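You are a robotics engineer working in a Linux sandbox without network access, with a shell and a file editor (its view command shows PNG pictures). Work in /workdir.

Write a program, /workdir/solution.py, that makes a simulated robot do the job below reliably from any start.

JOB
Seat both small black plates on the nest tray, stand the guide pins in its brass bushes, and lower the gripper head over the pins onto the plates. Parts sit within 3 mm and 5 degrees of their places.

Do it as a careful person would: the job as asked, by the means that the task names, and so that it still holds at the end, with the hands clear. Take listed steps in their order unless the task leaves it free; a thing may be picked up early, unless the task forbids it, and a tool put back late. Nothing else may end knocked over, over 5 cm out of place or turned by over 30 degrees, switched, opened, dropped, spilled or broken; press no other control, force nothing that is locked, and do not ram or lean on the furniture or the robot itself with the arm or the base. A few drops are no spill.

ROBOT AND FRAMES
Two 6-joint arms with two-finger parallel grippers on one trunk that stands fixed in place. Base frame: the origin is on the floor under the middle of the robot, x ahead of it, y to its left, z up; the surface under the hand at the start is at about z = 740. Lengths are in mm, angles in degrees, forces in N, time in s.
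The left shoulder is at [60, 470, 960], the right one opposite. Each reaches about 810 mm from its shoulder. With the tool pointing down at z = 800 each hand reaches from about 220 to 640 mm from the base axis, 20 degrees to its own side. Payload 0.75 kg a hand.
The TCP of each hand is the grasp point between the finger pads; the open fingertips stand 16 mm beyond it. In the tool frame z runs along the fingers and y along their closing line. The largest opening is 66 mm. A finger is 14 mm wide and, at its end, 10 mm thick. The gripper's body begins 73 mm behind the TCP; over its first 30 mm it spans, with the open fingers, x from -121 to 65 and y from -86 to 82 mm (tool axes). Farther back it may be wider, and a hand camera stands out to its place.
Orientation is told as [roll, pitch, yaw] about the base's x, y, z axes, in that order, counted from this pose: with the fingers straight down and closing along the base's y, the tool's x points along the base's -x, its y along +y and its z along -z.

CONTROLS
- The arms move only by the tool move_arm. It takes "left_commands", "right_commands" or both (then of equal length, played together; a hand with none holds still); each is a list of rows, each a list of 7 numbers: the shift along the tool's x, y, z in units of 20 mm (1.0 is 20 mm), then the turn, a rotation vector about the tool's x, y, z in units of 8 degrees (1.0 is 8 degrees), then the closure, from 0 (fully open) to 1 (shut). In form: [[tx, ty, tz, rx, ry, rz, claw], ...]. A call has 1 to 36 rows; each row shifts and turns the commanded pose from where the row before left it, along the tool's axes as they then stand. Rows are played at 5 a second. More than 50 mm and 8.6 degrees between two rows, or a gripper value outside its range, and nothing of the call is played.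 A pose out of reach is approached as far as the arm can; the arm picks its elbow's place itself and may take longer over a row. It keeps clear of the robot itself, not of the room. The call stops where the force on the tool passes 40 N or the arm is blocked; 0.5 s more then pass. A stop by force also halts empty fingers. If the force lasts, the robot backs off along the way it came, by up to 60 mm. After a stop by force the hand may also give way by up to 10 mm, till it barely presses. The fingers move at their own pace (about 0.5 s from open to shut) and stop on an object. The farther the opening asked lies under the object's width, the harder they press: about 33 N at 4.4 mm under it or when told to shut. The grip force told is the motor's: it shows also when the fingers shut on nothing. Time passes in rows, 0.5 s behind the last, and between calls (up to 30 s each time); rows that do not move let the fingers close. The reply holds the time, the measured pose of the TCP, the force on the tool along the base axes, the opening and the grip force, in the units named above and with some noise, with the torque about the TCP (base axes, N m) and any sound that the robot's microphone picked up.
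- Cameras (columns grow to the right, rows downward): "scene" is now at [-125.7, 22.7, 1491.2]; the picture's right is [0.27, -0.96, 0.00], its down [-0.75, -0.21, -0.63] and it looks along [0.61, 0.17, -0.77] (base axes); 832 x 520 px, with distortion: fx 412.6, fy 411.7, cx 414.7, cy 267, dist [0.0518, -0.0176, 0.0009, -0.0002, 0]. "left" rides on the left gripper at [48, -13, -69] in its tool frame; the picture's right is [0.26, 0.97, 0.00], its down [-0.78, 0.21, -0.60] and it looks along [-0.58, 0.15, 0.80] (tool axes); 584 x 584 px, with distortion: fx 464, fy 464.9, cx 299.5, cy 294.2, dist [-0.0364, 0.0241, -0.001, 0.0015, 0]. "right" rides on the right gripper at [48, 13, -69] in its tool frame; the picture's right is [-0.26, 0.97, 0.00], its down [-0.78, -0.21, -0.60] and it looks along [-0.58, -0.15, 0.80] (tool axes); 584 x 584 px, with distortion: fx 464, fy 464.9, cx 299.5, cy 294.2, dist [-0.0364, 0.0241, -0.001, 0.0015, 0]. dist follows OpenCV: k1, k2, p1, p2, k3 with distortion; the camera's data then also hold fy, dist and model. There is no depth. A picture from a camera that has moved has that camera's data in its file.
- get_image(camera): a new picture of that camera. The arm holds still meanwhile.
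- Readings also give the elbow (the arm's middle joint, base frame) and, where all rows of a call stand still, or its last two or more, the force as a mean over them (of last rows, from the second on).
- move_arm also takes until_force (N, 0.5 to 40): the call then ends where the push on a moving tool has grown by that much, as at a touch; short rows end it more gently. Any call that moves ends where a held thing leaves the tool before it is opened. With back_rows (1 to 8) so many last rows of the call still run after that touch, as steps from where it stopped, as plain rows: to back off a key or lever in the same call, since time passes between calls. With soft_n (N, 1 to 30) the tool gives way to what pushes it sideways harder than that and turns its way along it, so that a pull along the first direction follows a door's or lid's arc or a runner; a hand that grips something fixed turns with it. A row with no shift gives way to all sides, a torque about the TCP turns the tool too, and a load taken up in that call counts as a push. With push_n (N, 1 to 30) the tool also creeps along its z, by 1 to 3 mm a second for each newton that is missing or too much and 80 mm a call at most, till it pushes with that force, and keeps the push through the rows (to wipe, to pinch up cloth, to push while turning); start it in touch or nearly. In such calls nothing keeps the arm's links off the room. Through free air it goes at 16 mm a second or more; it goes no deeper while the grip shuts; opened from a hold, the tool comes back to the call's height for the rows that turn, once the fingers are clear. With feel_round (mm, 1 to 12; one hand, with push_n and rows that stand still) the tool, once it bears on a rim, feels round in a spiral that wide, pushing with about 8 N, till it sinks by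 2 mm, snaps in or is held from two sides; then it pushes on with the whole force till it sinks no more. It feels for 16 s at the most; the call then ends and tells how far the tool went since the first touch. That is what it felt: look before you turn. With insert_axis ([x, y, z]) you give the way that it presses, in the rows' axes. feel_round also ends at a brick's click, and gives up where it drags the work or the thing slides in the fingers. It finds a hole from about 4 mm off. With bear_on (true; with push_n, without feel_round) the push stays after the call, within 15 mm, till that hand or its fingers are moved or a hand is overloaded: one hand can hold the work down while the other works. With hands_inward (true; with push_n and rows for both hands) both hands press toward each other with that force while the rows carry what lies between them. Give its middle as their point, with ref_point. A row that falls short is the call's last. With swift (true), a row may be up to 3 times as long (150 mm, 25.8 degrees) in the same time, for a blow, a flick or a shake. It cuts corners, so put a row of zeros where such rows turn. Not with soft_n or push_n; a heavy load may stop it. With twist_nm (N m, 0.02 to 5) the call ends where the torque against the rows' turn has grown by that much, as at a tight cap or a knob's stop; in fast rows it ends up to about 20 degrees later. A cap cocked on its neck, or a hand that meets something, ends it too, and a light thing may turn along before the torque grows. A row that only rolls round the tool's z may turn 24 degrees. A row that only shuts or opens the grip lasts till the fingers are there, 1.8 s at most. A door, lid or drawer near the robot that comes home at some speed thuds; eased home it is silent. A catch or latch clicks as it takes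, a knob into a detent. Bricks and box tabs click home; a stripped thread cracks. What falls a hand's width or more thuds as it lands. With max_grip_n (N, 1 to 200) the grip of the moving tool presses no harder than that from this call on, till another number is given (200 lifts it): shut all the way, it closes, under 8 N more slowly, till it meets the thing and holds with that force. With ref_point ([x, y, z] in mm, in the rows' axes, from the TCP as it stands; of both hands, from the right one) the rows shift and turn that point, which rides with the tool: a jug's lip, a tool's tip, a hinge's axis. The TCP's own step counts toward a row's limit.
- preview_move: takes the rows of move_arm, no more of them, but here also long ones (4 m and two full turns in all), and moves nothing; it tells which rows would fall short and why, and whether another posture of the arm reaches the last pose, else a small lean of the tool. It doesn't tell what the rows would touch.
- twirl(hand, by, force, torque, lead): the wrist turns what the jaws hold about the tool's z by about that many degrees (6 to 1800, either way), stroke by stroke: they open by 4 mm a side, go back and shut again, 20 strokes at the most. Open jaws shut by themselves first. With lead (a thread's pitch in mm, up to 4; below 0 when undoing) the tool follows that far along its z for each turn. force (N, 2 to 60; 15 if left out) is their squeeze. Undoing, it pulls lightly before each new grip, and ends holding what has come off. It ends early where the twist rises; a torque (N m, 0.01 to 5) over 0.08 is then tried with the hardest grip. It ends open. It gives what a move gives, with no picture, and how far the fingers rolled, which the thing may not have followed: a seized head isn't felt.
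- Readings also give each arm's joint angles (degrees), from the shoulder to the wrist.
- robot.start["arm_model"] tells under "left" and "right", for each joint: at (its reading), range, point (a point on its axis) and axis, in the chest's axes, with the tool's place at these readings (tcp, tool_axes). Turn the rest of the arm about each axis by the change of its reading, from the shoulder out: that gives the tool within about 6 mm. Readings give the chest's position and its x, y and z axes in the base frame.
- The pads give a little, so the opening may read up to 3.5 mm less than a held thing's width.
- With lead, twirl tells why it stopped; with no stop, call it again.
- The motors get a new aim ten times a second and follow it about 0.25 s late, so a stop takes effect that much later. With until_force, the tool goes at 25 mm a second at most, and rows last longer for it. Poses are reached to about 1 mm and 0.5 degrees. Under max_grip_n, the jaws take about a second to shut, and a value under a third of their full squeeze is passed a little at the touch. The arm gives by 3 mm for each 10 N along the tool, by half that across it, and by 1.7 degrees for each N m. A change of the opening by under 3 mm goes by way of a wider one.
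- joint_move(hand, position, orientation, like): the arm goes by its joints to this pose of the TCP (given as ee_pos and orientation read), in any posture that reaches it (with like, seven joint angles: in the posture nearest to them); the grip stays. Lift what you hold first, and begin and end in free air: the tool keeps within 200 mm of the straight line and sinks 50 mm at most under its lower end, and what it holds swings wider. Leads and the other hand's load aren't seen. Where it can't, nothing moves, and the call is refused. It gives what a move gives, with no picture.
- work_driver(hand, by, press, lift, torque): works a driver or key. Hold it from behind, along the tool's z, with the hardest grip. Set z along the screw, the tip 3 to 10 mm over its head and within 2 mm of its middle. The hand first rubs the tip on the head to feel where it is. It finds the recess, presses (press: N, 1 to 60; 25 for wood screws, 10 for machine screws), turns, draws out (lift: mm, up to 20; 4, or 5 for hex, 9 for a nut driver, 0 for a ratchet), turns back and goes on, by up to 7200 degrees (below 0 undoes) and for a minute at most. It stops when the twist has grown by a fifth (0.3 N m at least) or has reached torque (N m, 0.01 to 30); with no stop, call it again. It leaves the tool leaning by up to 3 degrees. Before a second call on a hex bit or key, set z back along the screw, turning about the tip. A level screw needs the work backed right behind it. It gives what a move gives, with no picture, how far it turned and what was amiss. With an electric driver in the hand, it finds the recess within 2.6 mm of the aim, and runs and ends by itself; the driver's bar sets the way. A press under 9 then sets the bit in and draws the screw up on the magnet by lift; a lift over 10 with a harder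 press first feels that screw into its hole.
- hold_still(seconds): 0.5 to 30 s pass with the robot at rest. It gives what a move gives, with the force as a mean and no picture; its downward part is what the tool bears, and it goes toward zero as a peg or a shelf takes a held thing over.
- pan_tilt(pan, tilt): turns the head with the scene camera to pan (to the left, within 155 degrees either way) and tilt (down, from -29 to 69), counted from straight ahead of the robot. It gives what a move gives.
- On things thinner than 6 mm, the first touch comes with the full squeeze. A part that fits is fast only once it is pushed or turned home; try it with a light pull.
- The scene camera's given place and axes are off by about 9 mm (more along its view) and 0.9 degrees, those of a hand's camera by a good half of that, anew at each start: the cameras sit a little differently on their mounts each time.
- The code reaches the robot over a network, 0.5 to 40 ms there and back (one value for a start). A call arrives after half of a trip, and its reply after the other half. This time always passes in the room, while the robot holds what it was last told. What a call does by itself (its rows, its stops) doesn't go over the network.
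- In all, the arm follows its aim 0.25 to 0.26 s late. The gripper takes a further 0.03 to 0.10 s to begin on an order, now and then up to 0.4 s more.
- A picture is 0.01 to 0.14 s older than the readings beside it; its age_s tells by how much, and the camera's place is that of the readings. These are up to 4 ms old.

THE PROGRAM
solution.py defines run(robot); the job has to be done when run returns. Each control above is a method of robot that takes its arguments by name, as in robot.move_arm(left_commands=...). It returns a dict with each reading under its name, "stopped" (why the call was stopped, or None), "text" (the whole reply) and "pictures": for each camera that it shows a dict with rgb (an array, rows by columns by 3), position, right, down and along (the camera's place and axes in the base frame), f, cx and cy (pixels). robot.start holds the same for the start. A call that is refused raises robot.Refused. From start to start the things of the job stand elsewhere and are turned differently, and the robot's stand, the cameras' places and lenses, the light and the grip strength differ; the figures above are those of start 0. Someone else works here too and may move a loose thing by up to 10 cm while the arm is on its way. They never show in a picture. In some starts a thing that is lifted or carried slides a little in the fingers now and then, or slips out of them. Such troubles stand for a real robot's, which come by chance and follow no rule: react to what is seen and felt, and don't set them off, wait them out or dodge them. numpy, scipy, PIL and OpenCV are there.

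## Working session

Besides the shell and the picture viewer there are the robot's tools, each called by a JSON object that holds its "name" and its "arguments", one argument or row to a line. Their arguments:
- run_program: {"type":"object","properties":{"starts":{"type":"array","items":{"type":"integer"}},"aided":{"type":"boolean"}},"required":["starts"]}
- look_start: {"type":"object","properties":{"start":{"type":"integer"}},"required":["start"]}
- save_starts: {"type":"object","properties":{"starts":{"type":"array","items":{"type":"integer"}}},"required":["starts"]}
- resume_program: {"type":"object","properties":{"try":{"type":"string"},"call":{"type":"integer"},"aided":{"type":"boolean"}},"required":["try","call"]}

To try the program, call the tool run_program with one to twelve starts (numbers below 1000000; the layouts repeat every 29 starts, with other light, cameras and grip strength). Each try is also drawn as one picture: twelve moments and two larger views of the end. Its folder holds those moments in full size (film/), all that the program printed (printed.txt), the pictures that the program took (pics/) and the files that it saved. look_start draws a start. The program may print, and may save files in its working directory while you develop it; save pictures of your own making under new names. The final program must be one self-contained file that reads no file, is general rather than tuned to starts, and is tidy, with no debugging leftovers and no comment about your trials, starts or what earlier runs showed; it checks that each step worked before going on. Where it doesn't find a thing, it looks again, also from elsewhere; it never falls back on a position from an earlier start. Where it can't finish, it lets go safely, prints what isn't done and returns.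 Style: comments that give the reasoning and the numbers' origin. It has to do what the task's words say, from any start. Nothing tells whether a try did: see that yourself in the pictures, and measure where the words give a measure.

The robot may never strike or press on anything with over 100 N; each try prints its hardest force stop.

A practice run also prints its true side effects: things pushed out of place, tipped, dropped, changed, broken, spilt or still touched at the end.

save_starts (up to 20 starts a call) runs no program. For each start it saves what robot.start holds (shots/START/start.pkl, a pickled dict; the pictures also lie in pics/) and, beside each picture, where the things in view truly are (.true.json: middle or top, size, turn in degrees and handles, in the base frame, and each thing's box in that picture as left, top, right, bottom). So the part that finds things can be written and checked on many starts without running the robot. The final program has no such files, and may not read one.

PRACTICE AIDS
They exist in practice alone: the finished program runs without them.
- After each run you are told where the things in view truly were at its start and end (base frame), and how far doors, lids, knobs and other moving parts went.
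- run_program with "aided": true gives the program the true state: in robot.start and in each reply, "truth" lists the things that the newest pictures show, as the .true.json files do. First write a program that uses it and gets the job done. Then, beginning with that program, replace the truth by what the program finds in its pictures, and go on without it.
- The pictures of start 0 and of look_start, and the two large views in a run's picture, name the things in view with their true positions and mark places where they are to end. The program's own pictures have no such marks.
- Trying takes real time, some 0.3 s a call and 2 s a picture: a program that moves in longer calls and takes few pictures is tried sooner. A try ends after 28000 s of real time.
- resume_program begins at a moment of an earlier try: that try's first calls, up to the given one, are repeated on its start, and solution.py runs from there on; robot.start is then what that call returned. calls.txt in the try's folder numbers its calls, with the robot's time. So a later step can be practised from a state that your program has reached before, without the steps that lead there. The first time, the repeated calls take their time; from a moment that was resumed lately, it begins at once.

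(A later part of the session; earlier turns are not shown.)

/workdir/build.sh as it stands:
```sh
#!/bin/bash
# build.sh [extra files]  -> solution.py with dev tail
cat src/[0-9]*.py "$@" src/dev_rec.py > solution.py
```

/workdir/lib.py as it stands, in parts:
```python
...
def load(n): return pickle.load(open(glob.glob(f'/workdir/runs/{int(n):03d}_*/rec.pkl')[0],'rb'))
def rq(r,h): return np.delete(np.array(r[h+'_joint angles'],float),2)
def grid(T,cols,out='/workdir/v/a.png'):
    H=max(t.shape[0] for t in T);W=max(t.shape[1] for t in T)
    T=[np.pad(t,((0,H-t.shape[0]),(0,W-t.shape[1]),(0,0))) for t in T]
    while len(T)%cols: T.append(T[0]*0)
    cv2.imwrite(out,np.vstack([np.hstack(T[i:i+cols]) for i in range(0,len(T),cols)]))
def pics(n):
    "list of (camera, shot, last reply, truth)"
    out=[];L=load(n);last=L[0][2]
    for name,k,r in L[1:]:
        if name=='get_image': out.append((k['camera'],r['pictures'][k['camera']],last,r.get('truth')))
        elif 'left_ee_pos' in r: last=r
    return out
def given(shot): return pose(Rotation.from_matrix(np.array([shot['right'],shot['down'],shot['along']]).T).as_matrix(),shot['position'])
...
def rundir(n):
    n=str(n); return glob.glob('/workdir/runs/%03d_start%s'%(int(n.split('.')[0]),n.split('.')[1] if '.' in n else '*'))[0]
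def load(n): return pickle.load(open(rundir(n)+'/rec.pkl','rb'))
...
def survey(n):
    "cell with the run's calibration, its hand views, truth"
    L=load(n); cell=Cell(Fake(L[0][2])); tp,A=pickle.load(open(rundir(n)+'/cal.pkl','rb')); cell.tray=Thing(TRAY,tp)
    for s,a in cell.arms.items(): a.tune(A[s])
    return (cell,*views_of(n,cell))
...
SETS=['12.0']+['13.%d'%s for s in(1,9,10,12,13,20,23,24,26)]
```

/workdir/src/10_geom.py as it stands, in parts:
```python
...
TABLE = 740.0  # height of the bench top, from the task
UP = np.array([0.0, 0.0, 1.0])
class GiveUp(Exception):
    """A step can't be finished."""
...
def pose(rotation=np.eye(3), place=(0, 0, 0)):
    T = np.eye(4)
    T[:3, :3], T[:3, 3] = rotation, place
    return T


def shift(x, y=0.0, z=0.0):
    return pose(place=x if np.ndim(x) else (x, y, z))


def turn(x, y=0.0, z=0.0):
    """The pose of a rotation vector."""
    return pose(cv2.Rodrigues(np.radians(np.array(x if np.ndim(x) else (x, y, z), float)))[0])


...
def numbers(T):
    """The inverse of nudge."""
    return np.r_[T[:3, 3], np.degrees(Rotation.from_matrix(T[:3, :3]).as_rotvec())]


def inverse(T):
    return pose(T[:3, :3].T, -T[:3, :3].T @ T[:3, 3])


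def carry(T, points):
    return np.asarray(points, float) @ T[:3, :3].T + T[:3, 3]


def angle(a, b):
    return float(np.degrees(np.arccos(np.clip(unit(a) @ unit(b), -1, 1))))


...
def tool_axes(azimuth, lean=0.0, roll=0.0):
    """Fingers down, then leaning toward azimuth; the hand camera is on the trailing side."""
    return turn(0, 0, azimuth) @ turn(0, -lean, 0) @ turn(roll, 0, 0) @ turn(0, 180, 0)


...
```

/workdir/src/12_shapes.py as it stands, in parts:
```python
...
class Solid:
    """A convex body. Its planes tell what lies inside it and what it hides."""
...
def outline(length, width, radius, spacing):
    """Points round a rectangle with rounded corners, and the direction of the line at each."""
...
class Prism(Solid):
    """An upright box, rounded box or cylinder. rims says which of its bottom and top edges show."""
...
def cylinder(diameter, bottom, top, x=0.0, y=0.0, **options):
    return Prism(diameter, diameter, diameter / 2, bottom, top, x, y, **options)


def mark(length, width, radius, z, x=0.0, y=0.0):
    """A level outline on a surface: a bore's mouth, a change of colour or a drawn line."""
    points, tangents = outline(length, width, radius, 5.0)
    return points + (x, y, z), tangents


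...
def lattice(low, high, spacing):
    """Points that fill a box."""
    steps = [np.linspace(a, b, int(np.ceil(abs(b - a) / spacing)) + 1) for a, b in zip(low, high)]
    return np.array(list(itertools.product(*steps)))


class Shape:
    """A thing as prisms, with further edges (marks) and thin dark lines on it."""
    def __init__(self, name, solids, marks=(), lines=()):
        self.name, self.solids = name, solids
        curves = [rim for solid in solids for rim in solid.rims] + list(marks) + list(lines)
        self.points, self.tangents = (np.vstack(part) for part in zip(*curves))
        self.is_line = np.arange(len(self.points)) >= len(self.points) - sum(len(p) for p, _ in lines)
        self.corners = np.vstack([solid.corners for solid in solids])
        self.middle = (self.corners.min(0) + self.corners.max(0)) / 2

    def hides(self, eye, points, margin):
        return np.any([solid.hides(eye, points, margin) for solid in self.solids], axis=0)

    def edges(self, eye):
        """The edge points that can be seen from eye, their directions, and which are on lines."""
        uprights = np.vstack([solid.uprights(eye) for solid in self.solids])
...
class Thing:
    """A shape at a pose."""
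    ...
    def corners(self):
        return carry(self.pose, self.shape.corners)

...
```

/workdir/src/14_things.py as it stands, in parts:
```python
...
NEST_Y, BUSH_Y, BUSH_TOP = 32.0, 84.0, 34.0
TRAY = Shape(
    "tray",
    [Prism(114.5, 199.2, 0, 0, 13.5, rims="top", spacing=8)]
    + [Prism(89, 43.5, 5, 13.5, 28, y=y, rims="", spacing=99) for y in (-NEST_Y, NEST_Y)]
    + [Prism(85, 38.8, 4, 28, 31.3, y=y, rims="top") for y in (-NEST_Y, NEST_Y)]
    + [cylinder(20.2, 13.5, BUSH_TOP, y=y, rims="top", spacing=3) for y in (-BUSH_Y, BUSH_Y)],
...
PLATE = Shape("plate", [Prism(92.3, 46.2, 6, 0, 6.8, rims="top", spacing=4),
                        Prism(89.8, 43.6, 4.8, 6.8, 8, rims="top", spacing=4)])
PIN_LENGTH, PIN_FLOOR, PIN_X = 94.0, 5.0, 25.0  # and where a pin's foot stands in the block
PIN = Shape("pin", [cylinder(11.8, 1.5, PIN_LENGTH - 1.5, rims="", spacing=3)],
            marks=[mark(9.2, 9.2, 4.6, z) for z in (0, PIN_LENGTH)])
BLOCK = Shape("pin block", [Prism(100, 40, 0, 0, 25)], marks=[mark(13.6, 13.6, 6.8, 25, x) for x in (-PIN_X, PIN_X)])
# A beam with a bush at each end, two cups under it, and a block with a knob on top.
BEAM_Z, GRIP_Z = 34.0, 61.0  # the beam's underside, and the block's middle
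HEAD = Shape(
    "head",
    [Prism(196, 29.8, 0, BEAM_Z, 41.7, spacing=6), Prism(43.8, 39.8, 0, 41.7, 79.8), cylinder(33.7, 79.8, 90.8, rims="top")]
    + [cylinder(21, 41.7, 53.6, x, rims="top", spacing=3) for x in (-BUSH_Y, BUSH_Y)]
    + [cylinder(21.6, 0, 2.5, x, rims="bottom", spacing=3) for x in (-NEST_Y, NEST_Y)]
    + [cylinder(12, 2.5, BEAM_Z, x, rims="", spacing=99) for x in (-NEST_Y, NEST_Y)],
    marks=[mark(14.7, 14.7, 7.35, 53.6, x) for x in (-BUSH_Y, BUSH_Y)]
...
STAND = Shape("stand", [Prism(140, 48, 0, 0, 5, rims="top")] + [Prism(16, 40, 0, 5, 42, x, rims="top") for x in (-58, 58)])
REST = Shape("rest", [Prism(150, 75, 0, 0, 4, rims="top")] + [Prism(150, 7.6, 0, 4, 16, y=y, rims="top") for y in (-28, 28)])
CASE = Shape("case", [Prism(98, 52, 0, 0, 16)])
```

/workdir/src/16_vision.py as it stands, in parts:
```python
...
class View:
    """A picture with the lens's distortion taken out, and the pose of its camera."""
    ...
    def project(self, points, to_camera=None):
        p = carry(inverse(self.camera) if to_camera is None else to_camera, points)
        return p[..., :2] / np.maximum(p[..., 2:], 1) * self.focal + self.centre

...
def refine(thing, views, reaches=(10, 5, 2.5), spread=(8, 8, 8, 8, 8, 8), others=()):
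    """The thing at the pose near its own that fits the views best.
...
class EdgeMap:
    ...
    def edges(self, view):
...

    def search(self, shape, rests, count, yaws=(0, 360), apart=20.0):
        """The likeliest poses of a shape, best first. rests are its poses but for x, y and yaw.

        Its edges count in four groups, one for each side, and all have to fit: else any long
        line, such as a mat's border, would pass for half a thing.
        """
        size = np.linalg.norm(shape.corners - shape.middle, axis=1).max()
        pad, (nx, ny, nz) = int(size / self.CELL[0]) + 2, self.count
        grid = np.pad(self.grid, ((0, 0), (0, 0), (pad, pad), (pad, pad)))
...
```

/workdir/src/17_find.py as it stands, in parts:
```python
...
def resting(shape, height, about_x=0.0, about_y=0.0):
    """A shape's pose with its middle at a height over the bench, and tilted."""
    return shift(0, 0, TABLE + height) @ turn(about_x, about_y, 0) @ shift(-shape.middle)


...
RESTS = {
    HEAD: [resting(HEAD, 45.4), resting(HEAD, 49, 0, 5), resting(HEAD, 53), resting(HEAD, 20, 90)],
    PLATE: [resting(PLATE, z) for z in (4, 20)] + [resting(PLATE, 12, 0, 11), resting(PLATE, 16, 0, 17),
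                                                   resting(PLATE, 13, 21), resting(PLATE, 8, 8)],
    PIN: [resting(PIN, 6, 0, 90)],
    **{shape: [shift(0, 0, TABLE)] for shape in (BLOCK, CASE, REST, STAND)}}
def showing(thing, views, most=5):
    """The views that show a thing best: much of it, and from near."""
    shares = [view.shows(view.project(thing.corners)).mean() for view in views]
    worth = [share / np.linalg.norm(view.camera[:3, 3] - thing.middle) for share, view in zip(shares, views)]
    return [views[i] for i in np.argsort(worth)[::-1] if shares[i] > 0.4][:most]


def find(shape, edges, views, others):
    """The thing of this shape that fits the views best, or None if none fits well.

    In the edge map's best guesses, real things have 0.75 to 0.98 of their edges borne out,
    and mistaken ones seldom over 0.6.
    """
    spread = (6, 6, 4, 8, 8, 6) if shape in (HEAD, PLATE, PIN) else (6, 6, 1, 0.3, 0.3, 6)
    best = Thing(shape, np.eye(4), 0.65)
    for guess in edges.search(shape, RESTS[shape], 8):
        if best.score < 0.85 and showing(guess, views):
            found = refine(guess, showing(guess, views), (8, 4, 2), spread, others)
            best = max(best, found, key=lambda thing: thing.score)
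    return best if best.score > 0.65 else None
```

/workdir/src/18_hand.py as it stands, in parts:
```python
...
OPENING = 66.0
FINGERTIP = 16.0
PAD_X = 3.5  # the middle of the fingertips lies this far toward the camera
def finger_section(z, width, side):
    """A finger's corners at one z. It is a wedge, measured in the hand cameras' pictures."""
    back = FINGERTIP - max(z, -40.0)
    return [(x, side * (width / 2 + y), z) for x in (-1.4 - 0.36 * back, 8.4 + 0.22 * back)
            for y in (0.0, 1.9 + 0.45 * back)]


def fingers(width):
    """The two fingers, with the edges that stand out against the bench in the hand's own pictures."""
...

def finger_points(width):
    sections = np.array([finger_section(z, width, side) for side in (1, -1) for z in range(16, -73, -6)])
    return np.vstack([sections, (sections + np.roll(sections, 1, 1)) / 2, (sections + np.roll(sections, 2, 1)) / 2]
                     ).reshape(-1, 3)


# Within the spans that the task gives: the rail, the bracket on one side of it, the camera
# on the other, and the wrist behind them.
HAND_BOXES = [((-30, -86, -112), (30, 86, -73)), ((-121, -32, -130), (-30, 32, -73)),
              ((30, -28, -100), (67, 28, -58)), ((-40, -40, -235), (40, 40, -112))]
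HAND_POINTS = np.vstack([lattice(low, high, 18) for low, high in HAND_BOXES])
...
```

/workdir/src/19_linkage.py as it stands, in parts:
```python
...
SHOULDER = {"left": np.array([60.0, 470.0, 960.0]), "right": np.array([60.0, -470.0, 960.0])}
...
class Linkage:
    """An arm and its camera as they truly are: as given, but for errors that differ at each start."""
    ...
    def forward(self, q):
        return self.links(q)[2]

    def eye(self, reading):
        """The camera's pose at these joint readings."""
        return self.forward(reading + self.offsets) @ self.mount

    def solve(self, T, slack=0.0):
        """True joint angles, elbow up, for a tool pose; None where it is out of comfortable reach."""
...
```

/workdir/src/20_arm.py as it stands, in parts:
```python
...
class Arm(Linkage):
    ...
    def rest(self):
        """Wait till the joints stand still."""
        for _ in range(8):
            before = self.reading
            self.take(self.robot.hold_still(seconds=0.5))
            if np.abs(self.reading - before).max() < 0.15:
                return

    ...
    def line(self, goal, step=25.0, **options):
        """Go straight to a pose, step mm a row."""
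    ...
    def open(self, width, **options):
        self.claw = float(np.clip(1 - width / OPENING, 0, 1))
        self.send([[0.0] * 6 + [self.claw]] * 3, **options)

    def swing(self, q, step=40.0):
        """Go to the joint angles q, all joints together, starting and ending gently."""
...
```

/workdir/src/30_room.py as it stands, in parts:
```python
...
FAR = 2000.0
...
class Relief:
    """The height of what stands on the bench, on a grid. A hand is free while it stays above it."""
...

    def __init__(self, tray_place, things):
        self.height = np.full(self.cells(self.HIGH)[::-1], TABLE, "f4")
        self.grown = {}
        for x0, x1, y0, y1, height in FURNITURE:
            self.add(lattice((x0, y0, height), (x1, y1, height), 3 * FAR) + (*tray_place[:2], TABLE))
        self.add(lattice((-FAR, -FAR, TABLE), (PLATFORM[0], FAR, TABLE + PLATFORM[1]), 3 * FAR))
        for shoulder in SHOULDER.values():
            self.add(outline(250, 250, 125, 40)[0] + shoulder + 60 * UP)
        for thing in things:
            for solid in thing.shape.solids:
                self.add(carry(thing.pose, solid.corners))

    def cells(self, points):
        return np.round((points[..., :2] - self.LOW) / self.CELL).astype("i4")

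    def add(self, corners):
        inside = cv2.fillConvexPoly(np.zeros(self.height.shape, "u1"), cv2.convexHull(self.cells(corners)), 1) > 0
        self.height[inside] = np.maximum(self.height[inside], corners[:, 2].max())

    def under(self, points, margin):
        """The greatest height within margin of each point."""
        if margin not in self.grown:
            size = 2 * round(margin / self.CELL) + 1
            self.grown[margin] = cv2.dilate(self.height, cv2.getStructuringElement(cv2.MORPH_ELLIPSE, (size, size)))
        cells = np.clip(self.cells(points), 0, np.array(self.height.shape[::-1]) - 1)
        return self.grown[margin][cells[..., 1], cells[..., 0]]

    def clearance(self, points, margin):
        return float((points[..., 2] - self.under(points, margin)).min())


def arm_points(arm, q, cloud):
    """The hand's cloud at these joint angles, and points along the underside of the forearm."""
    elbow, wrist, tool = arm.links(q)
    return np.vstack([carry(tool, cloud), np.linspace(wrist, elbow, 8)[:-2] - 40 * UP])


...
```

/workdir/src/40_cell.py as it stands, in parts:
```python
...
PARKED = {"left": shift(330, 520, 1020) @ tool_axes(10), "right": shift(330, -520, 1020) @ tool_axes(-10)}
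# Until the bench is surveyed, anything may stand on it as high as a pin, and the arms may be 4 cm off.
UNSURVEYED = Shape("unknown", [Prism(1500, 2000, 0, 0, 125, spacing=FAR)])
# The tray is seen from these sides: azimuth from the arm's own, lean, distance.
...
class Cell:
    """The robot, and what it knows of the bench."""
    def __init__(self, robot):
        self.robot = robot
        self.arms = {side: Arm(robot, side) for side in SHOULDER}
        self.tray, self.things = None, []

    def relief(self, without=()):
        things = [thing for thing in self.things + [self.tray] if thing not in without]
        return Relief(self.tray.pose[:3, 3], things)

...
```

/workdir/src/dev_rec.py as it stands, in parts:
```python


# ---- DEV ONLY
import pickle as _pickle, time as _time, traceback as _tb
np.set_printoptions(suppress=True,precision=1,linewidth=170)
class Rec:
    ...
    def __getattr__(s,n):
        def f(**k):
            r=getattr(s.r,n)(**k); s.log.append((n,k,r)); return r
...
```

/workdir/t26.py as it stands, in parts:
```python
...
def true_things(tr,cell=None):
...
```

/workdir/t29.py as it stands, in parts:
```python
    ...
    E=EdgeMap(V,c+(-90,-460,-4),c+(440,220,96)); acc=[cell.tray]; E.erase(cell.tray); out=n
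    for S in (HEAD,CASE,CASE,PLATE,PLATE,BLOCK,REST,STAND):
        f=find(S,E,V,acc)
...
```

```bash
cd /workdir && python - <<'E'
s=open('src/17_find.py').read()
s=s.replace('''    for guess in edges.search(shape, RESTS[shape], 8):
        if best.score < 0.85 and showing(guess, views):
            found = refine(guess, showing(guess, views), (8, 4, 2), spread, others)
            best = max(best, found, key=lambda thing: thing.score)
''','''    for guess in edges.search(shape, RESTS[shape], 12):
        if best.score < 0.85 and showing(guess, views):
            found = refine(guess, showing(guess, views), (8, 4, 2), spread, others)
            known = any(other.shape is shape and np.linalg.norm(other.middle - found.middle) < 15 for other in others)
            if found.score > best.score and not known:
                best = found
''')
open('src/17_find.py','w').write(s)
s=open('src/16_vision.py').read()
s=s.replace('apart=20.0','apart=12.0')
open('src/16_vision.py','w').write(s)
s=open('src/14_things.py').read()
s=s.replace(', marks=[mark(13.6, 13.6, 6.8, 25, x) for x in (-PIN_X, PIN_X)])',')')
open('src/14_things.py','w').write(s)
E
sed -i 's/HEAD,CASE,CASE,PLATE,PLATE,BLOCK/HEAD,PLATE,PLATE,CASE,CASE,BLOCK/' t29.py; python t29.py
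cat > t30.py <<'E'
from fitshape import *
SH={s.name:s for s in(TRAY,HEAD,PLATE,CASE,BLOCK,REST,STAND)}
for n in SETS:
    cell,V,tr=survey(n); V=[v for v in V if v.reading[2]>22]; A=[Thing(SH[a],T) for a,T in pickle.load(open(rundir(n)+'/found.pkl','rb'))]; b=[t for t in A if t.shape is BLOCK][0]; out=n
    for x in(-25,25,0):
        p=Thing(PIN,b.pose@shift(x,0,5)); vs=showing(p,V); f=refine(p,vs,(4,2),(1,1,1,1,1,.01),A); out+=' | %.2f %d %s'%(f.score,f.support,numbers(inverse(p.pose)@f.pose)[:5])
    print(out)
E
python t30.py
```

```text
12.0 | head 0.89 0.8 | plat 0.94 1.1 | plat 0.80 0.7 | case 0.90 1.3 | case 0.92 1.2 | pin  0.88 0.4 | rest 0.98 1.2 | stan 0.89 0.9 15
13.1 | head 0.88 1.8 | plat 0.93 2.0 | plat 0.89 1.6 | case 0.95 1.0 | case 0.94 0.7 | pin  0.88 0.7 | rest 0.93 1.2 | stan 0.91 1.9 14
13.9 | head 0.81 3.1 | plat 0.87 1.8 | plat 0.85 1.3 | case 0.94 1.2 | case 0.94 0.9 | pin  0.74 0.2 | rest 0.88 0.8 | stan 0.83 1.8 21
13.10 | head 0.84 2.0 | plat 0.87 3.1 | plat 0.91 1.8 | case 0.94 1.6 | case 0.92 1.7 | pin  0.78 0.3 | rest 0.96 1.6 | stan 0.91 1.2 21
13.12 | head 0.87 2.5 | plat 0.87 0.3 | plat 0.85 0.4 | case 0.96 1.0 | case 0.91 0.6 | pin  0.80 0.5 | rest 0.94 1.0 | stan 0.91 2.3 20
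13.13 | head 0.83 2.0 | plat 0.88 0.8 | plat 0.96 2.0 | case 0.94 0.9 | case 0.94 1.1 | pin  0.85 0.8 | rest 0.95 1.5 | stan 0.90 2.2 19
13.20 | head 0.84 1.8 | plat 0.92 1.1 | plat 0.81 1.0 | case 0.95 1.6 | case 0.93 1.7 | pin  0.79 0.5 | rest 0.96 1.3 | stan 0.91 1.6 21
13.23 | head 0.83 1.2 | plat 0.87 1.5 | plat 0.85 1.3 | case 0.95 1.3 | case 0.91 1.0 | pin  0.84 0.5 | rest 0.97 0.9 | stan 0.92 1.8 18
13.24 | head 0.87 1.2 | plat 0.86 1.8 | plat 0.89 1.1 | case 0.97 1.0 | case 0.96 1.2 | pin  0.85 1.0 | rest 0.96 1.6 | stan 0.94 1.3 16
13.26 | head 0.90 1.1 | plat 0.92 1.7 | plat 0.91 1.5 | case 0.98 1.3 | case 0.96 0.8 | pin  0.91 0.7 | rest 0.98 1.4 | stan 0.91 1.3 11
12.0 | 0.82 300 [-0.22  0.42  0.11  0.05  0.12] | 0.75 300 [ 0.66 -0.22  0.37 -0.04 -0.48] | 0.04 300 [-0.48 -0.09  0.37  0.38 -0.38]
13.1 | 0.77 300 [ 0.2   0.63  0.35  0.47 -0.27] | 0.82 300 [ 0.3  -0.78  0.15 -0.55 -0.25] | 0.24 300 [ 0.95 -1.67  0.25 -1.38 -0.15]
13.9 | 0.69 300 [ 0.09  0.25  0.44  0.03 -0.04] | 0.66 265 [ 0.65 -0.33  0.42 -0.38 -0.62] | 0.16 300 [-0.57 -0.29 -0.27  0.51  0.89]
13.10 | 0.70 266 [-0.74  0.45  0.21  0.21  0.55] | 0.67 295 [-0.98  0.87  0.6   0.48  0.8 ] | 0.06 282 [-0.12  0.18 -0.17  0.33 -0.06]
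13.12 | 0.73 300 [ 0.71 -0.52  0.42 -0.49 -0.56] | 0.75 249 [-0.03  0.76  0.33  0.51  0.  ] | 0.07 254 [ 0.27 -0.35 -0.12 -0.11  0.39]
13.13 | 0.78 300 [-0.24  0.55  0.32  0.28 -0.  ] | 0.77 296 [ 0.47 -0.84  0.34 -0.75 -0.58] | 0.13 300 [ 0.55 -0.78 -0.12 -0.2  -0.47]
13.20 | 0.75 256 [-0.12  0.7   0.46  0.59  0.43] | 0.78 300 [ 0.64 -0.51  0.42 -0.27 -0.41] | 0.15 278 [ 0.66 -0.27  0.1   0.34  0.29]
13.23 | 0.84 300 [-0.23  0.02  0.73 -0.05  0.03] | 0.81 293 [ 0.16 -0.47  0.51 -0.3  -0.26] | 0.19 300 [-0.1   2.04  0.36  1.27  0.22]
13.24 | 0.82 300 [ 0.41 -0.23  0.27 -0.4  -0.47] | 0.77 287 [-0.93  0.07  0.4  -0.06  0.53] | 0.24 300 [ 0.54 -0.83  0.26 -0.33 -0.05]
13.26 | 0.82 272 [-0.38  0.36  0.71  0.3   0.56] | 0.82 300 [-0.36  0.97  0.34  0.9   0.41] | 0.21 300 [0.13 0.84 0.19 0.67 0.24]
```

```bash
cd /workdir && cat > exp_hand.py <<'E'

def run(robot):
    cell=Cell(robot); L,R=cell.arms['left'],cell.arms['right']
    R.swing(R.solve(PARKED['right'])); robot.pan_tilt(pan=10,tilt=25)
    for T in (shift(260,90,1130)@tool_axes(-80),shift(260,90,1130)@tool_axes(10),shift(260,90,1130)@tool_axes(-80,40),shift(260,90,1100)@tool_axes(-80,0,-35)):
        q=L.solve(T,8); print(q)
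        if q is None: continue
        L.swing(q); L.rest(); robot.get_image(camera='scene')
    L.swing(L.solve(shift(380,60,1000)@tool_axes(0)))
    for T in (shift(380,-170,1060)@tool_axes(90,45),shift(380,-170,1000)@tool_axes(90,60)):
        q=R.solve(T,8); print(q)
        if q is None: continue
        R.swing(q); R.rest(); robot.get_image(camera='right')
E
./build.sh exp_hand.py
```

```text
(no output)
```

{"name": "run_program", "arguments": {
  "starts": [4]
}}

```text
start 4: the program ran to its end; ended at 35 s after 21 calls; force stops 0; side effects: none; picture: runs/015_start4/film.png
truly, at the start (base frame, mm): small black plate middle [453.0, 194.0, 744.0], turned 52.0 degrees; guide pin middle [313.0, -84.0, 792.0], turned -80.0 degrees; small black plate middle [568.0, 7.0, 744.0], turned -106.0 degrees; guide pin middle [363.0, -75.0, 792.0], turned -80.0 degrees; gripper head middle [628.0, 160.0, 785.0], turned 85.0 degrees; pin block middle [338.0, -80.0, 752.0], turned -80.0 degrees; case middle [320.0, -205.0, 748.0], turned -87.0 degrees; case middle [440.0, -205.0, 748.0], turned -92.0 degrees; ribbed rest middle [455.0, 15.0, 748.0], turned -90.0 degrees; nest tray middle [315.0, 140.0, 757.0], turned -90.0 degrees; brown mailer left inner wall middle [353.0, -339.0, 741.0], turned to -0.0 degrees (shut 90.0, open 0.0); blue plug middle [324.0, 351.0, 746.0], turned -90.0 degrees; red plug middle [392.0, 351.0, 746.0], turned -90.0 degrees; brown mailer left wall top middle [353.0, -370.0, 741.0], turned to -0.0 degrees (shut 90.0, open 0.0); yellow plug middle [256.0, 351.0, 746.0], turned -90.0 degrees; brown mailer left outer wall middle [353.0, -402.0, 741.0], turned to -0.0 degrees (shut 90.0, open 0.0)
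truly, at the end (base frame, mm): small black plate middle [453.0, 194.0, 744.0], turned 52.0 degrees; guide pin middle [313.0, -84.0, 792.0], turned -80.0 degrees; small black plate middle [568.0, 7.0, 744.0], turned -106.0 degrees; guide pin middle [363.0, -75.0, 792.0], turned -80.0 degrees; gripper head middle [628.0, 160.0, 785.0], turned 85.0 degrees; case middle [440.0, -205.0, 748.0], turned -92.0 degrees; case middle [320.0, -205.0, 748.0], turned -87.0 degrees; nest tray middle [315.0, 140.0, 757.0], turned -90.0 degrees; ribbed rest middle [455.0, 15.0, 748.0], turned -90.0 degrees; pin block middle [338.0, -80.0, 752.0], turned -80.0 degrees; brown mailer left inner wall middle [353.0, -339.0, 741.0], turned to -0.0 degrees (shut 90.0, open 0.0); parking stand middle [555.0, 145.0, 761.0], turned -90.0 degrees; brown mailer left wall top middle [353.0, -370.0, 741.0], turned to -0.0 degrees (shut 90.0, open 0.0); brown mailer left outer wall middle [353.0, -402.0, 741.0], turned to -0.0 degrees (shut 90.0, open 0.0); brown mailer left back ear middle [426.0, -415.0, 741.0], turned to 0.0 degrees (shut 90.0, open 0.0); brown mailer left lid wing middle [500.0, -422.0, 741.0], turned to 0.0 degrees (shut 90.0, open 0.0)
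truly, parts that move: brown mailer left inner wall turns from 90 (shut) to 0 (open) degrees: -0 at the start, -0 to -0 on the way, -0 at the end; brown mailer left wall top turns from 90 (shut) to 0 (open) degrees: -0 at the start, -0 to -0 on the way, -0 at the end; brown mailer left outer wall turns from 90 (shut) to 0 (open) degrees: -0 at the start, -0 to -0 on the way, -0 at the end; brown mailer front wall turns from 90 (shut) to 0 (open) degrees: 0 at the start, 0 to 0 on the way, 0 at the end; brown mailer back wall turns from 90 (shut) to 0 (open) degrees: -0 at the start, -0 to -0 on the way, -0 at the end; brown mailer left front ear turns from 90 (shut) to 0 (open) degrees: -0 at the start, -0 to -0 on the way, -0 at the end; brown mailer right back ear turns from 90 (shut) to 0 (open) degrees: 0 at the start, 0 to 0 on the way, 0 at the end; brown mailer left back ear turns from 90 (shut) to 0 (open) degrees: 0 at the start, 0 to 0 on the way, 0 at the end
[ 62.2  17.4  52.8   0.  109.8 -17.8]
[ 62.2  17.4  52.8  -0.  109.8  72.2]
[ 55.   -9.4  96.1  18.8  57.5 -30.1]
[ 49.   25.4  53.5  33.4 116.6 -19.8]
[ 26.4   0.6 100.6  45.   63.5 -79. ]
[  21.7    5.1  115.7   71.7   58.  -109.6]
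calls 22 pics 6 cpu 2
```

```bash
cd /workdir; cat > t31.py <<'E'
from lib import *
T=[]; A=Linkage('left')
for cam,shot,r,_ in pics('15.4'):
    v=View(shot,given(shot)); P=A.forward(rq(r,'left')); s=2.0 if cam=='scene' else 1.1
    im=cv2.resize((255*(v.rgb[...,::-1]/255.)**.6).astype('u1'),None,fx=s,fy=s,interpolation=cv2.INTER_CUBIC)
    for (lo,hi),c in zip(HAND_BOXES,((0,0,255),(0,255,255),(255,255,0),(0,255,0))):
        C=np.array(list(itertools.product(*zip(lo,hi)))); uv=(v.project(carry(P,C))*s).round().astype(int)
        for i in range(8):
            for b in(1,2,4):
                if i&b==0: cv2.line(im,tuple(uv[i]),tuple(uv[i|b]),c,1)
    for p in (v.project(carry(P,finger_points(66)))*s).round().astype(int)[::3]: cv2.circle(im,tuple(p),1,(255,0,255),-1)
    T.append(cv2.getRectSubPix(im,(640,640),tuple(map(float,v.project(carry(P,[-15,0,-80]))*s))) if cam=='scene' else im)
grid(T,3)
E
python t31.py
```

```text
(no output)
```

View /workdir/v/a.png

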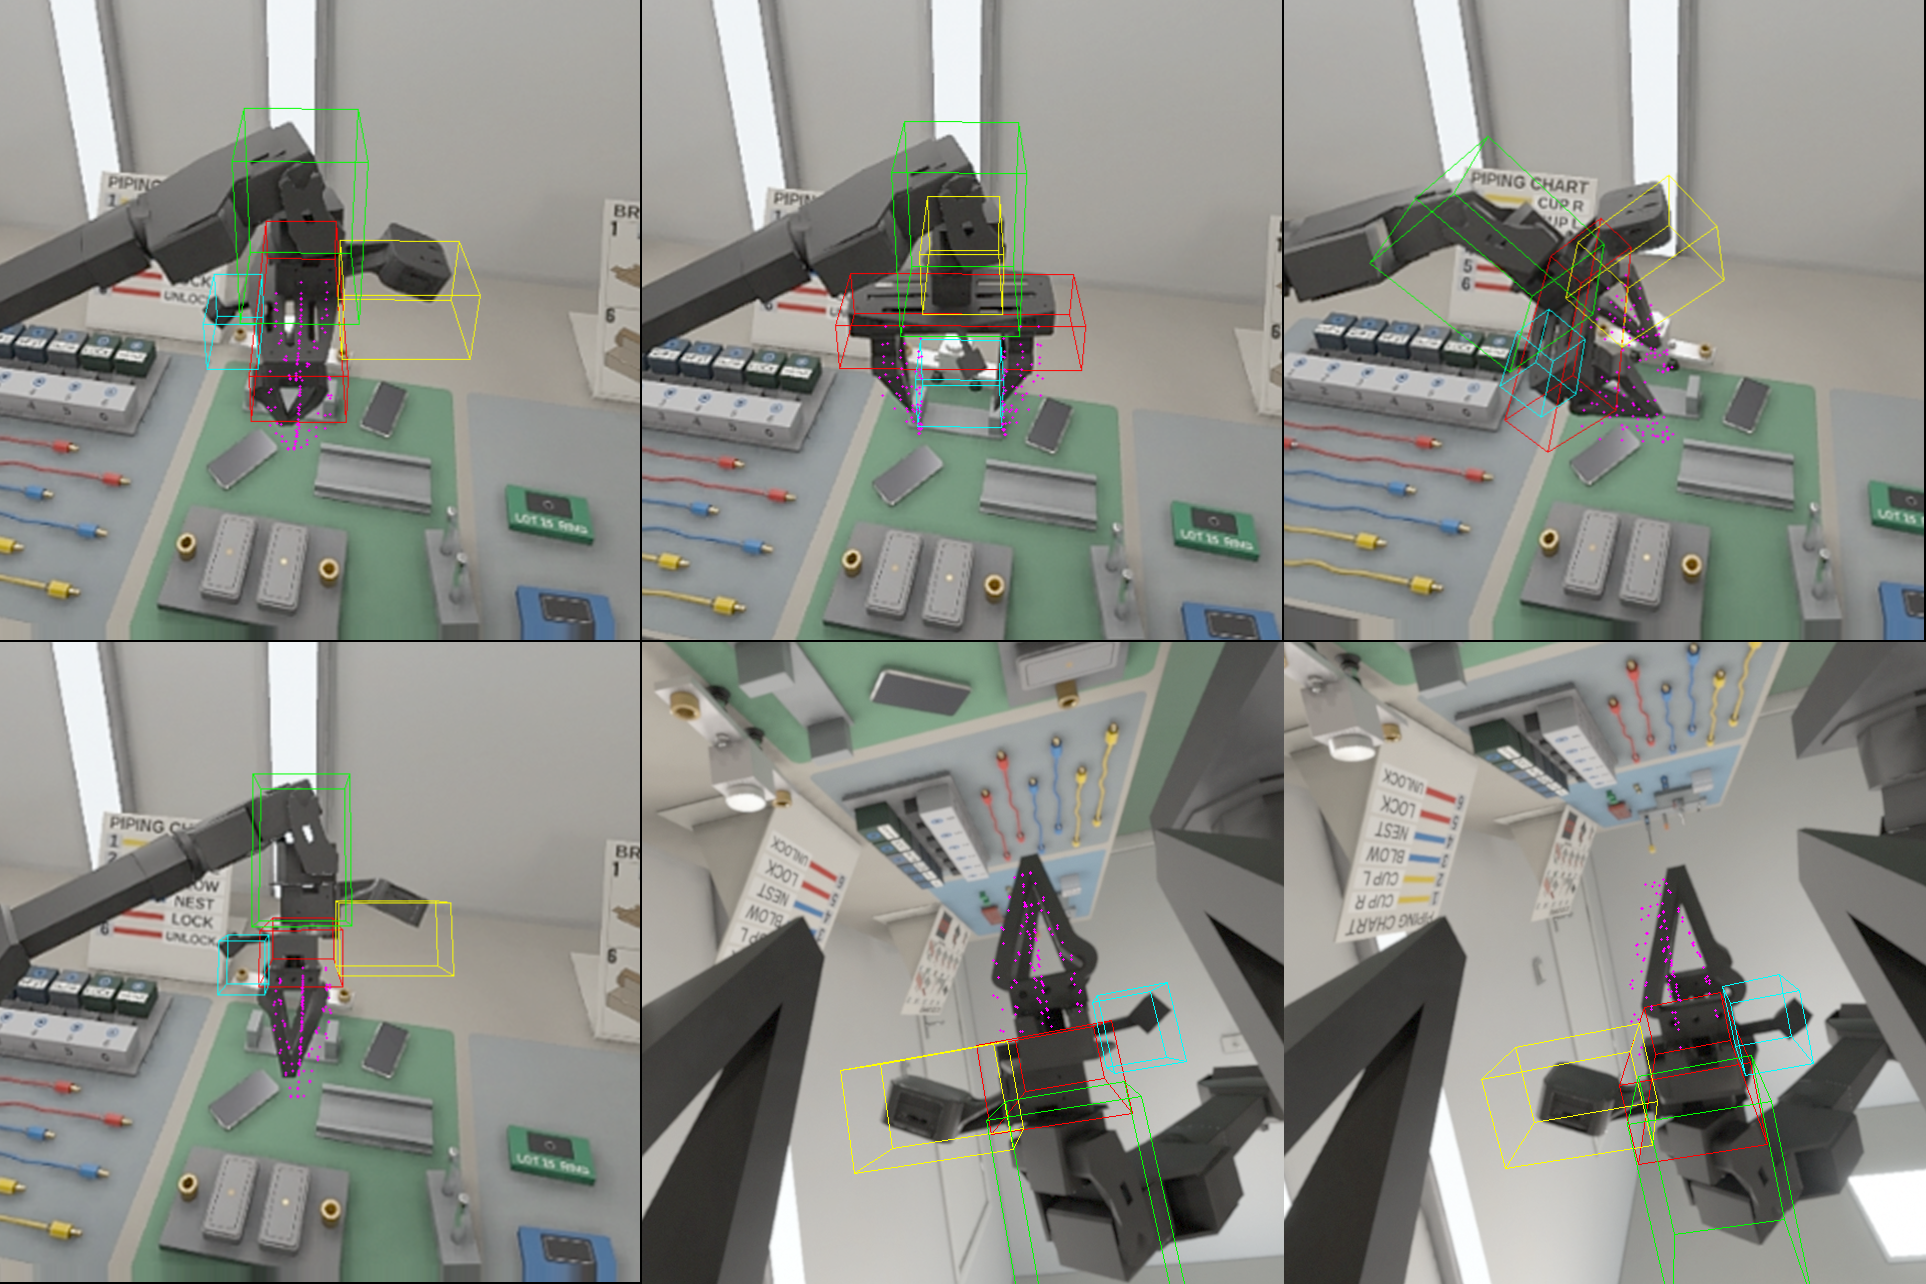

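```bash
cd /workdir && python - <<'E'
s=open('src/18_hand.py').read()
s=s.replace('''HAND_BOXES = [((-30, -86, -112), (30, 86, -73)), ((-121, -32, -130), (-30, 32, -73)),
              ((30, -28, -100), (67, 28, -58)), ((-40, -40, -235), (40, 40, -112))]''','''HAND_BOXES = [((-26, -86, -112), (26, 86, -73)), ((-121, -32, -150), (-26, 32, -95)),
              ((26, -28, -92), (67, 28, -58)), ((-40, -40, -235), (40, 40, -112))]''')
i=s.index('def finger_points'); j=s.index('# Within the spans')
s=s[:i]+'''def finger_points(width):
    """Points all over both fingers, and on the lobes at their roots."""
    sections = np.array([finger_section(z, width, side) for side in (1, -1) for z in (16, 13, 10, *range(6, -73, -6))])
    lobes = [lattice((34, side * width / 2, -62), (34, side * (width / 2 + 26), -38), 13) for side in (1, -1)]
    return np.vstack([(sections + np.roll(sections, k, 1)).reshape(-1, 3) / 2 for k in range(3)] + lobes)


'''+s[j:]
open('src/18_hand.py','w').write(s)
s=open('src/14_things.py').read()
s=s.replace('''    + [cylinder(12, 2.5, BEAM_Z, x, rims="", spacing=99) for x in (-NEST_Y, NEST_Y)],''','''    + [cylinder(12, 2.5, 47, x, rims="", spacing=99) for x in (-NEST_Y, NEST_Y)]
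    + [cylinder(6, 47, 53, x, rims="", spacing=99) for x in (-NEST_Y, NEST_Y)],''').replace("two cups under it,","two cups bolted under it,")
open('src/14_things.py','w').write(s)
s=open('src/12_shapes.py').read()
s=s.replace('''        self.middle = (self.corners.min(0) + self.corners.max(0)) / 2
''','''        self.middle = (self.corners.min(0) + self.corners.max(0)) / 2
        self.cloud = np.vstack([lattice(solid.corners.min(0), solid.corners.max(0), 9) for solid in solids])

    def distance(self, points):
        """About how far the nearest of these points is from the shape."""
        return min((points @ solid.planes[:, :3].T + solid.planes[:, 3]).max(1).min() for solid in self.solids)
''')
open('src/12_shapes.py','w').write(s)
s=open('src/40_cell.py').read()
s=s.replace('UNSURVEYED = Shape("unknown", [Prism(1500, 2000, 0, 0, 125, spacing=FAR)])','UNSURVEYED = 125.0')
s=s.replace('self.tray, self.things = None, []','self.tray, self.things, self.blanket = None, [], UNSURVEYED')
s=s.replace('return Relief(self.tray.pose[:3, 3], things)','return Relief(self.tray.pose[:3, 3], things, self.blanket)')
open('src/40_cell.py','w').write(s)
s=open('src/30_room.py').read()
s=s.replace('def __init__(self, tray_place, things):','def __init__(self, tray_place, things, least):').replace('[::-1], TABLE, "f4")','[::-1], TABLE + least, "f4")')
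s=s.replace('''        inside = cv2.fillConvexPoly(np.zeros(self.height.shape, "u1"), cv2.convexHull(self.cells(corners)), 1) > 0
        self.height[inside] = np.maximum(self.height[inside], corners[:, 2].max())
''','''        """Raise the grid to the top of a convex body."""
        inside = cv2.fillConvexPoly(np.zeros(self.height.shape, "u1"), cv2.convexHull(self.cells(corners)), 1)
        rows, columns = np.nonzero(inside)
        top = corners[:, 2].max()
        if len(rows) < 5000:  # a loose thing, whose top may slope
            planes = Solid(corners).planes
            planes = planes[planes[:, 2] > 0.7]
            places = np.c_[columns, rows] * self.CELL + self.LOW
            top = ((-planes[:, 3] - places @ planes[:, :2].T) / planes[:, 2]).min(1, initial=top)
        self.height[rows, columns] = np.maximum(self.height[rows, columns], top)
''')
s=s.replace('self.add(outline(250, 250, 125, 40)[0] + shoulder + 60 * UP)','self.add(cylinder(250, 0, 60).corners + shoulder)')
s=s.replace('self.add(lattice((x0, y0, height), (x1, y1, height), 3 * FAR)','self.add(lattice((x0, y0, 0), (x1, y1, height), 3 * FAR)')
open('src/30_room.py','w').write(s)
E
cat > src/35_plan.py <<'E'


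# ---------------------------------------------------------------- choosing a grip, a hand and a way

APPROACH = 50.0  # how far the open hand comes in along its fingers
LIFT = 45.0  # how far a thing goes straight up: out of its hole, and over its neighbours


class Grip:
    """A way to hold a shape: the tool's pose in its frame, the width between the pads, and a cost.

    The middle of the fingertips goes to point, and by depth further along the fingers.
    """

    def __init__(self, axes, point, depth, width, cost):
        self.pose = shift(point) @ axes @ shift(-PAD_X, 0, depth - FINGERTIP)
        self.width, self.cost = width, cost


def plate_grips():
    """Across the plate, with the fingertips' lower corner near its underside."""
    for lean, along, height in itertools.product((0, 12, 24, 34, 43, -12, -24, -33, -40), range(-30, 31, 10), (0.3, 2.5)):
        tip = (along + 4 * np.tan(np.radians(lean)), 0, height + 4.9 * np.sin(np.radians(abs(lean))))
        yield Grip(tool_axes(0, lean), tip, 0, 46, (lean / 25) ** 2 + (along / 18) ** 2 + height / 2)


def pin_grips():
    """From above, deep enough to hold it in line. Only a pin that lies is taken at a slant by the very tips."""
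    for lean in (0, 12, 24, 36, -12, -24, -36):
        yield Grip(tool_axes(0, lean), (0, 0, 76), 14, 12, (lean / 25) ** 2)
    for lean in (50, 60, 70, -50, -60, -70):
        yield Grip(tool_axes(0, lean), (0, 0, 64), 2.5, 12, 2 + (lean / 40) ** 2)


def head_grips():
    """By its block: across the beam, or, as is needed when it lies on its side, along the beam."""
    for lean in (0, 12, 24, 34, 44, -12, -24, -34, -44):
        yield Grip(tool_axes(0, lean), (0, 0, GRIP_Z), 13, 40, (lean / 25) ** 2)
    for lean in (0, 15, 30, 45, 52, 60, 75, 90, -15, -30, -45, -52, -60, -75, -90):
        yield Grip(tool_axes(90, lean), (0, 0, GRIP_Z + 7), 10, 44, 1 + (lean / 40) ** 2)


def clear_of(shape, grip):
    hand = np.vstack([HAND_POINTS, finger_points(grip.width + 8)])
    return all(shape.distance(carry(grip.pose @ shift(0, 0, -back), hand)) > 1.5 for back in (0, 10, 20, 30))


GRIPS = {shape: [grip for grip in grips if clear_of(shape, grip)]
         for shape, grips in ((PLATE, plate_grips()), (PIN, pin_grips()), (HEAD, head_grips()))}
# The turns that leave a shape as it is.
SYMMETRIES = {PLATE: [turn(0, 0, 0), turn(0, 0, 180)], HEAD: [turn(0, 0, 0), turn(0, 0, 180)],
              PIN: [end @ turn(0, 0, spin) for end in (np.eye(4), shift(0, 0, PIN_LENGTH) @ turn(180, 0, 0))
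                    for spin in range(0, 360, 15)]}
# Room beside each finger, and beside that to the next thing, with what each pair costs.
FINGER_ROOM = [(8, 6, 0.0), (6, 4, 0.5), (4.5, 2, 1.5), (3.5, 0, 4.0)]


class Stance:
    """An arm that holds a thing at one pose in one grip, as it is picked up or put down."""

    def __init__(self, arm, grip, T, opening, cost):
        self.arm, self.grip, self.pose, self.opening, self.cost = arm, grip, T, opening, cost


def stance(arm, grip, T, relief):
    """The stance, if the hand can come in along its fingers and go straight up from there; else None."""
    tool = T @ grip.pose
    if tool[2, 2] > -0.3:
        return None
    path = []
    for at in (tool, tool @ shift(0, 0, -APPROACH), shift(LIFT * UP) @ tool, shift(2 * LIFT * UP) @ tool):
        path.append(arm.solve(at))
        if path[-1] is None or np.abs(path[-1] - path[0]).max() > 50:
            return None
    body = min(relief.clearance(arm_points(arm, q, HAND_POINTS), 8) for q in path[:2])
    if body < 5:
        return None
    # A stretched arm is less exact, a straight wrist has to swing round, and the last joint needs some turn left.
    q = np.array(path)
    strain = [(45 - q[:, 2].min()) / 10, (35 - q[:, 4].min()) / 10, (np.abs(q[:, 5]).max() - 145) / 15,
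              (np.abs(q[:, 3]).max() - 50) / 30, (20 - body) / 12]
    for beside, margin, cost in FINGER_ROOM:
        opening = min(grip.width + 2 * beside, OPENING)
        if relief.clearance(carry(tool, finger_points(opening)), margin) > -1:  # the tips may brush what it lies on
            return Stance(arm, grip, T, opening, cost + np.sum(np.maximum(strain, 0) ** 2))
    return None


def stances(shape, T, relief, holds):
    """For each hold (an arm and a grip) that works on a thing at T, its best stance."""
    best = {}
    for arm, grip in holds:
        options = [stance(arm, grip, T @ same, relief) for same in SYMMETRIES[shape]]
        if any(options):
            best[arm, grip] = min(filter(None, options), key=lambda option: option.cost)
    return best


def cheapest(picks, puts):
    """The cost, and the stances to pick up and to put down in, of the best hold that both have."""
    moves = [(hold[1].cost + picks[hold].cost + puts[hold].cost, picks[hold], puts[hold]) for hold in picks if hold in puts]
    return min(moves, key=lambda move: move[0], default=(np.inf, None, None))


def free_spots(shape, relief, tray_place):
    """Poses on the bare bench where a thing can be left for a new grip."""
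    rests = [shift(0, 0, TABLE)] + ([resting(HEAD, 20, 90)] if shape is HEAD else [])
    for x, y, yaw, rest in itertools.product(range(-60, 300, 30), range(-120, 400, 30), range(0, 360, 30), rests):
        T = shift(tray_place[0] + x, y, 0) @ turn(0, 0, yaw) @ rest
        points = carry(T, shape.cloud)
        if (yaw < 180 or T[2, 2] < 0.5) and points[:, 0].min() > tray_place[0] - 85 and relief.under(points, 12).max() <= TABLE:
            yield T


def plan(thing, goal, arms, relief, tray_place):
    """The stances for the next move of a thing toward its goal, and whether that move gets it there.

    Where no one grip serves well both ends, the thing is first put down somewhere that suits two.
    """
    holds = list(itertools.product(arms, GRIPS[thing.shape]))
    picks, puts = stances(thing.shape, thing.pose, relief, holds), stances(thing.shape, goal, relief, holds)
    if not picks or not puts:
        raise GiveUp("no hand can hold the %s %s" % (thing.shape.name, "in its place" if picks else "where it lies"))
    cost, pick, put = cheapest(picks, puts)
    best, extra = (cost, pick, put, True), 6.0  # what a further move counts
    first, second = (dict(sorted(ends.items(), key=lambda item: item[0][1].cost + item[1].cost)[:10]) for ends in (picks, puts))
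    least = extra + sum(min(hold[1].cost + end.cost for hold, end in ends.items()) for ends in (first, second))
    for spot in free_spots(thing.shape, relief, tray_place) if cost > least and thing.shape is not PIN else ():
        cost, pick, put = cheapest(first, stances(thing.shape, spot, relief, first))
        cost += extra + np.linalg.norm(spot[:3, 3] - (thing.middle + goal[:3, 3]) / 2) / 300
        if cost < best[0]:
            cost += cheapest(stances(thing.shape, spot, relief, second), second)[0]
            best = min(best, (cost, pick, put, False), key=lambda move: move[0])
    if not np.isfinite(best[0]):
        raise GiveUp("no way was found to bring the %s to its place" % thing.shape.name)
    return best
E
cat > t32.py <<'E'
from t26 import *
import time
TR=pickle.load(open('truth.pkl','rb'))
print({s.name:len(g) for s,g in GRIPS.items()})
def world(s):
    tr=list(TR[s].values()); TH=true_things(tr); tray=[t for t in TH if t.shape is TRAY][0]; TH.remove(tray)
    for t in tr:
        if t['name'] in('small black plate','gripper head') and t['tilt'] not in(0,90) and not any(np.linalg.norm(o.middle-t['centre'])<5 for o in TH):
            S,dy=SH[t['name']]; C=[]
            for ax in((1,0),(-1,0),(0,1),(0,-1)):
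                T=shift(np.array(t['centre']))@turn(0,0,t['yaw']+dy)@turn(*(np.array(ax)*t['tilt']),0)@shift(-S.middle); o=Thing(S,T)
                R=Relief(tray.pose[:3,3],TH+[tray],0); C.append((abs(np.ptp(o.corners[:,2])-np.ptp(t['foot_top_z']))+abs(R.clearance(carry(T,S.cloud),0))+max(0,-R.clearance(carry(T,S.cloud),0)),o))
            TH.append(min(C,key=lambda c:c[0])[1])
    b=[t for t in TH if t.shape is BLOCK][0]; TH+=[Thing(PIN,b.pose@shift(x,0,5)) for x in(-25,25)]
    return tray,TH
def desc(st):
    T=st.pose@st.grip.pose; q=st.arm.solve(T); return '%s g%.1f lean%d c%.1f'%(st.arm.side[0],st.grip.cost,angle(T[:3,2],-UP),st.cost)
if __name__=='__main__':
  arms=[Linkage(s) for s in SHOULDER]
  for s in map(int,sys.argv[1:] or range(29)):
    tray,TH=world(s); out=str(s); t0=time.time()
    for S,goals in((PLATE,[shift(0,y,28) for y in(32,-32)]),(PIN,[shift(0,y,5) for y in(84,-84)]),(HEAD,[shift(0,0,36)@turn(0,0,90)])):
        for t,g in zip([t for t in TH if t.shape is S],goals):
            out+=' |'+S.name[:2]
            for k in range(3):
                try: c,pick,put,done=plan(t,tray.pose@g,arms,Relief(tray.pose[:3,3],[o for o in TH+[tray] if o is not t],0),tray.pose[:3,3])
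                except GiveUp as e: out+=' FAIL '+str(e)[-14:]; break
                out+=' %s%.0f'%(pick.arm.side[0],c)+('' if done else str(put.pose[:2,3].astype(int)))+('' if c<8 else '(%.0f+%.0f+%.0f)'%(pick.grip.cost,pick.cost,put.cost)); t.pose=put.pose
                if done: break
    print(out,round(time.time()-t0),flush=True)
E
python t32.py
```

```text
{'plate': 126, 'pin': 13, 'head': 24}
0 |pl l1 |pl l3 |pi l0 |pi l0 |he l0 8
1 |pl l0 |pl l2 |pi l0 |pi l0 |he l2 6
2 |pl l0 |pl r8[365   0](1+0+0) l1 |pi l0 |pi l0 |he l0 14
3 |pl l0 |pl r8[305 -90](0+0+0) l1 |pi l0 |pi l0 |he l2 10
4 |pl l0 |pl l3 |pi l1 |pi r0 |he l2 4
5 |pl l0 |pl l1 |pi l0 |pi l0 |he l2 5
6 |pl FAIL e to its place |pl r1 |pi l1 |pi r0 |he l0 6
7 |pl r1 |pl r1 |pi l1 |pi r0 |he l0 7
8 |pl l0 |pl r8[305 -90] l1 |pi l0 |pi l0 |he l2 8
9 |pl l0 |pl l1 |pi l0 |pi l0 |he FAIL  where it lies 4
10 |pl FAIL e to its place |pl l3 |pi l0 |pi r0 |he FAIL  where it lies 5
11 |pl r15[525  30](5+1+2) l2 |pl FAIL e to its place |pi l0 |pi l0 |he FAIL d to its place 9
12 |pl l0 |pl l2 |pi l0 |pi l0 |he FAIL  where it lies 7
13 |pl l2 |pl FAIL e to its place |pi l0 |pi l0 |he l2 6
14 |pl l0 |pl r8[375   0] l1 |pi l0 |pi l0 |he l2 10
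15 |pl l0 |pl FAIL  where it lies |pi l0 |pi l0 |he l0 7
16 |pl FAIL  where it lies |pl r3 |pi l0 |pi r0 |he l0 6
17 |pl l0 |pl FAIL e to its place |pi l0 |pi l0 |he l2 11
18 |pl FAIL e to its place |pl FAIL e to its place |pi l0 |pi l0 |he l2 10
19 |pl l0 |pl r3 |pi l1 |pi r0 |he r3 6
20 |pl FAIL e to its place |pl l2 |pi l0 |pi r0 |he l2 9
21 |pl l0 |pl r1 |pi l0 |pi r0 |he r3 7
22 |pl l0 |pl r9[ 355 -120](0+0+0) l2 |pi l0 |pi l1 |he l6 9
23 |pl l1 |pl l3 |pi l0 |pi l0 |he l2 8
24 |pl l1 |pl l2 |pi l0 |pi l0 |he l14[585 180](3+3+1) l0 7
25 |pl l0 |pl l8(7+1+1) |pi l0 |pi l0 |he l2 5
26 |pl r2 |pl r1 |pi l1 |pi r0 |he l13[405 180](3+1+2) l0 8
27 |pl l0 |pl r1 |pi l0 |pi r0 |he FAIL  where it lies 8
28 |pl l0 |pl r4 |pi l2 |pi r0 |he FAIL  where it lies 7
```

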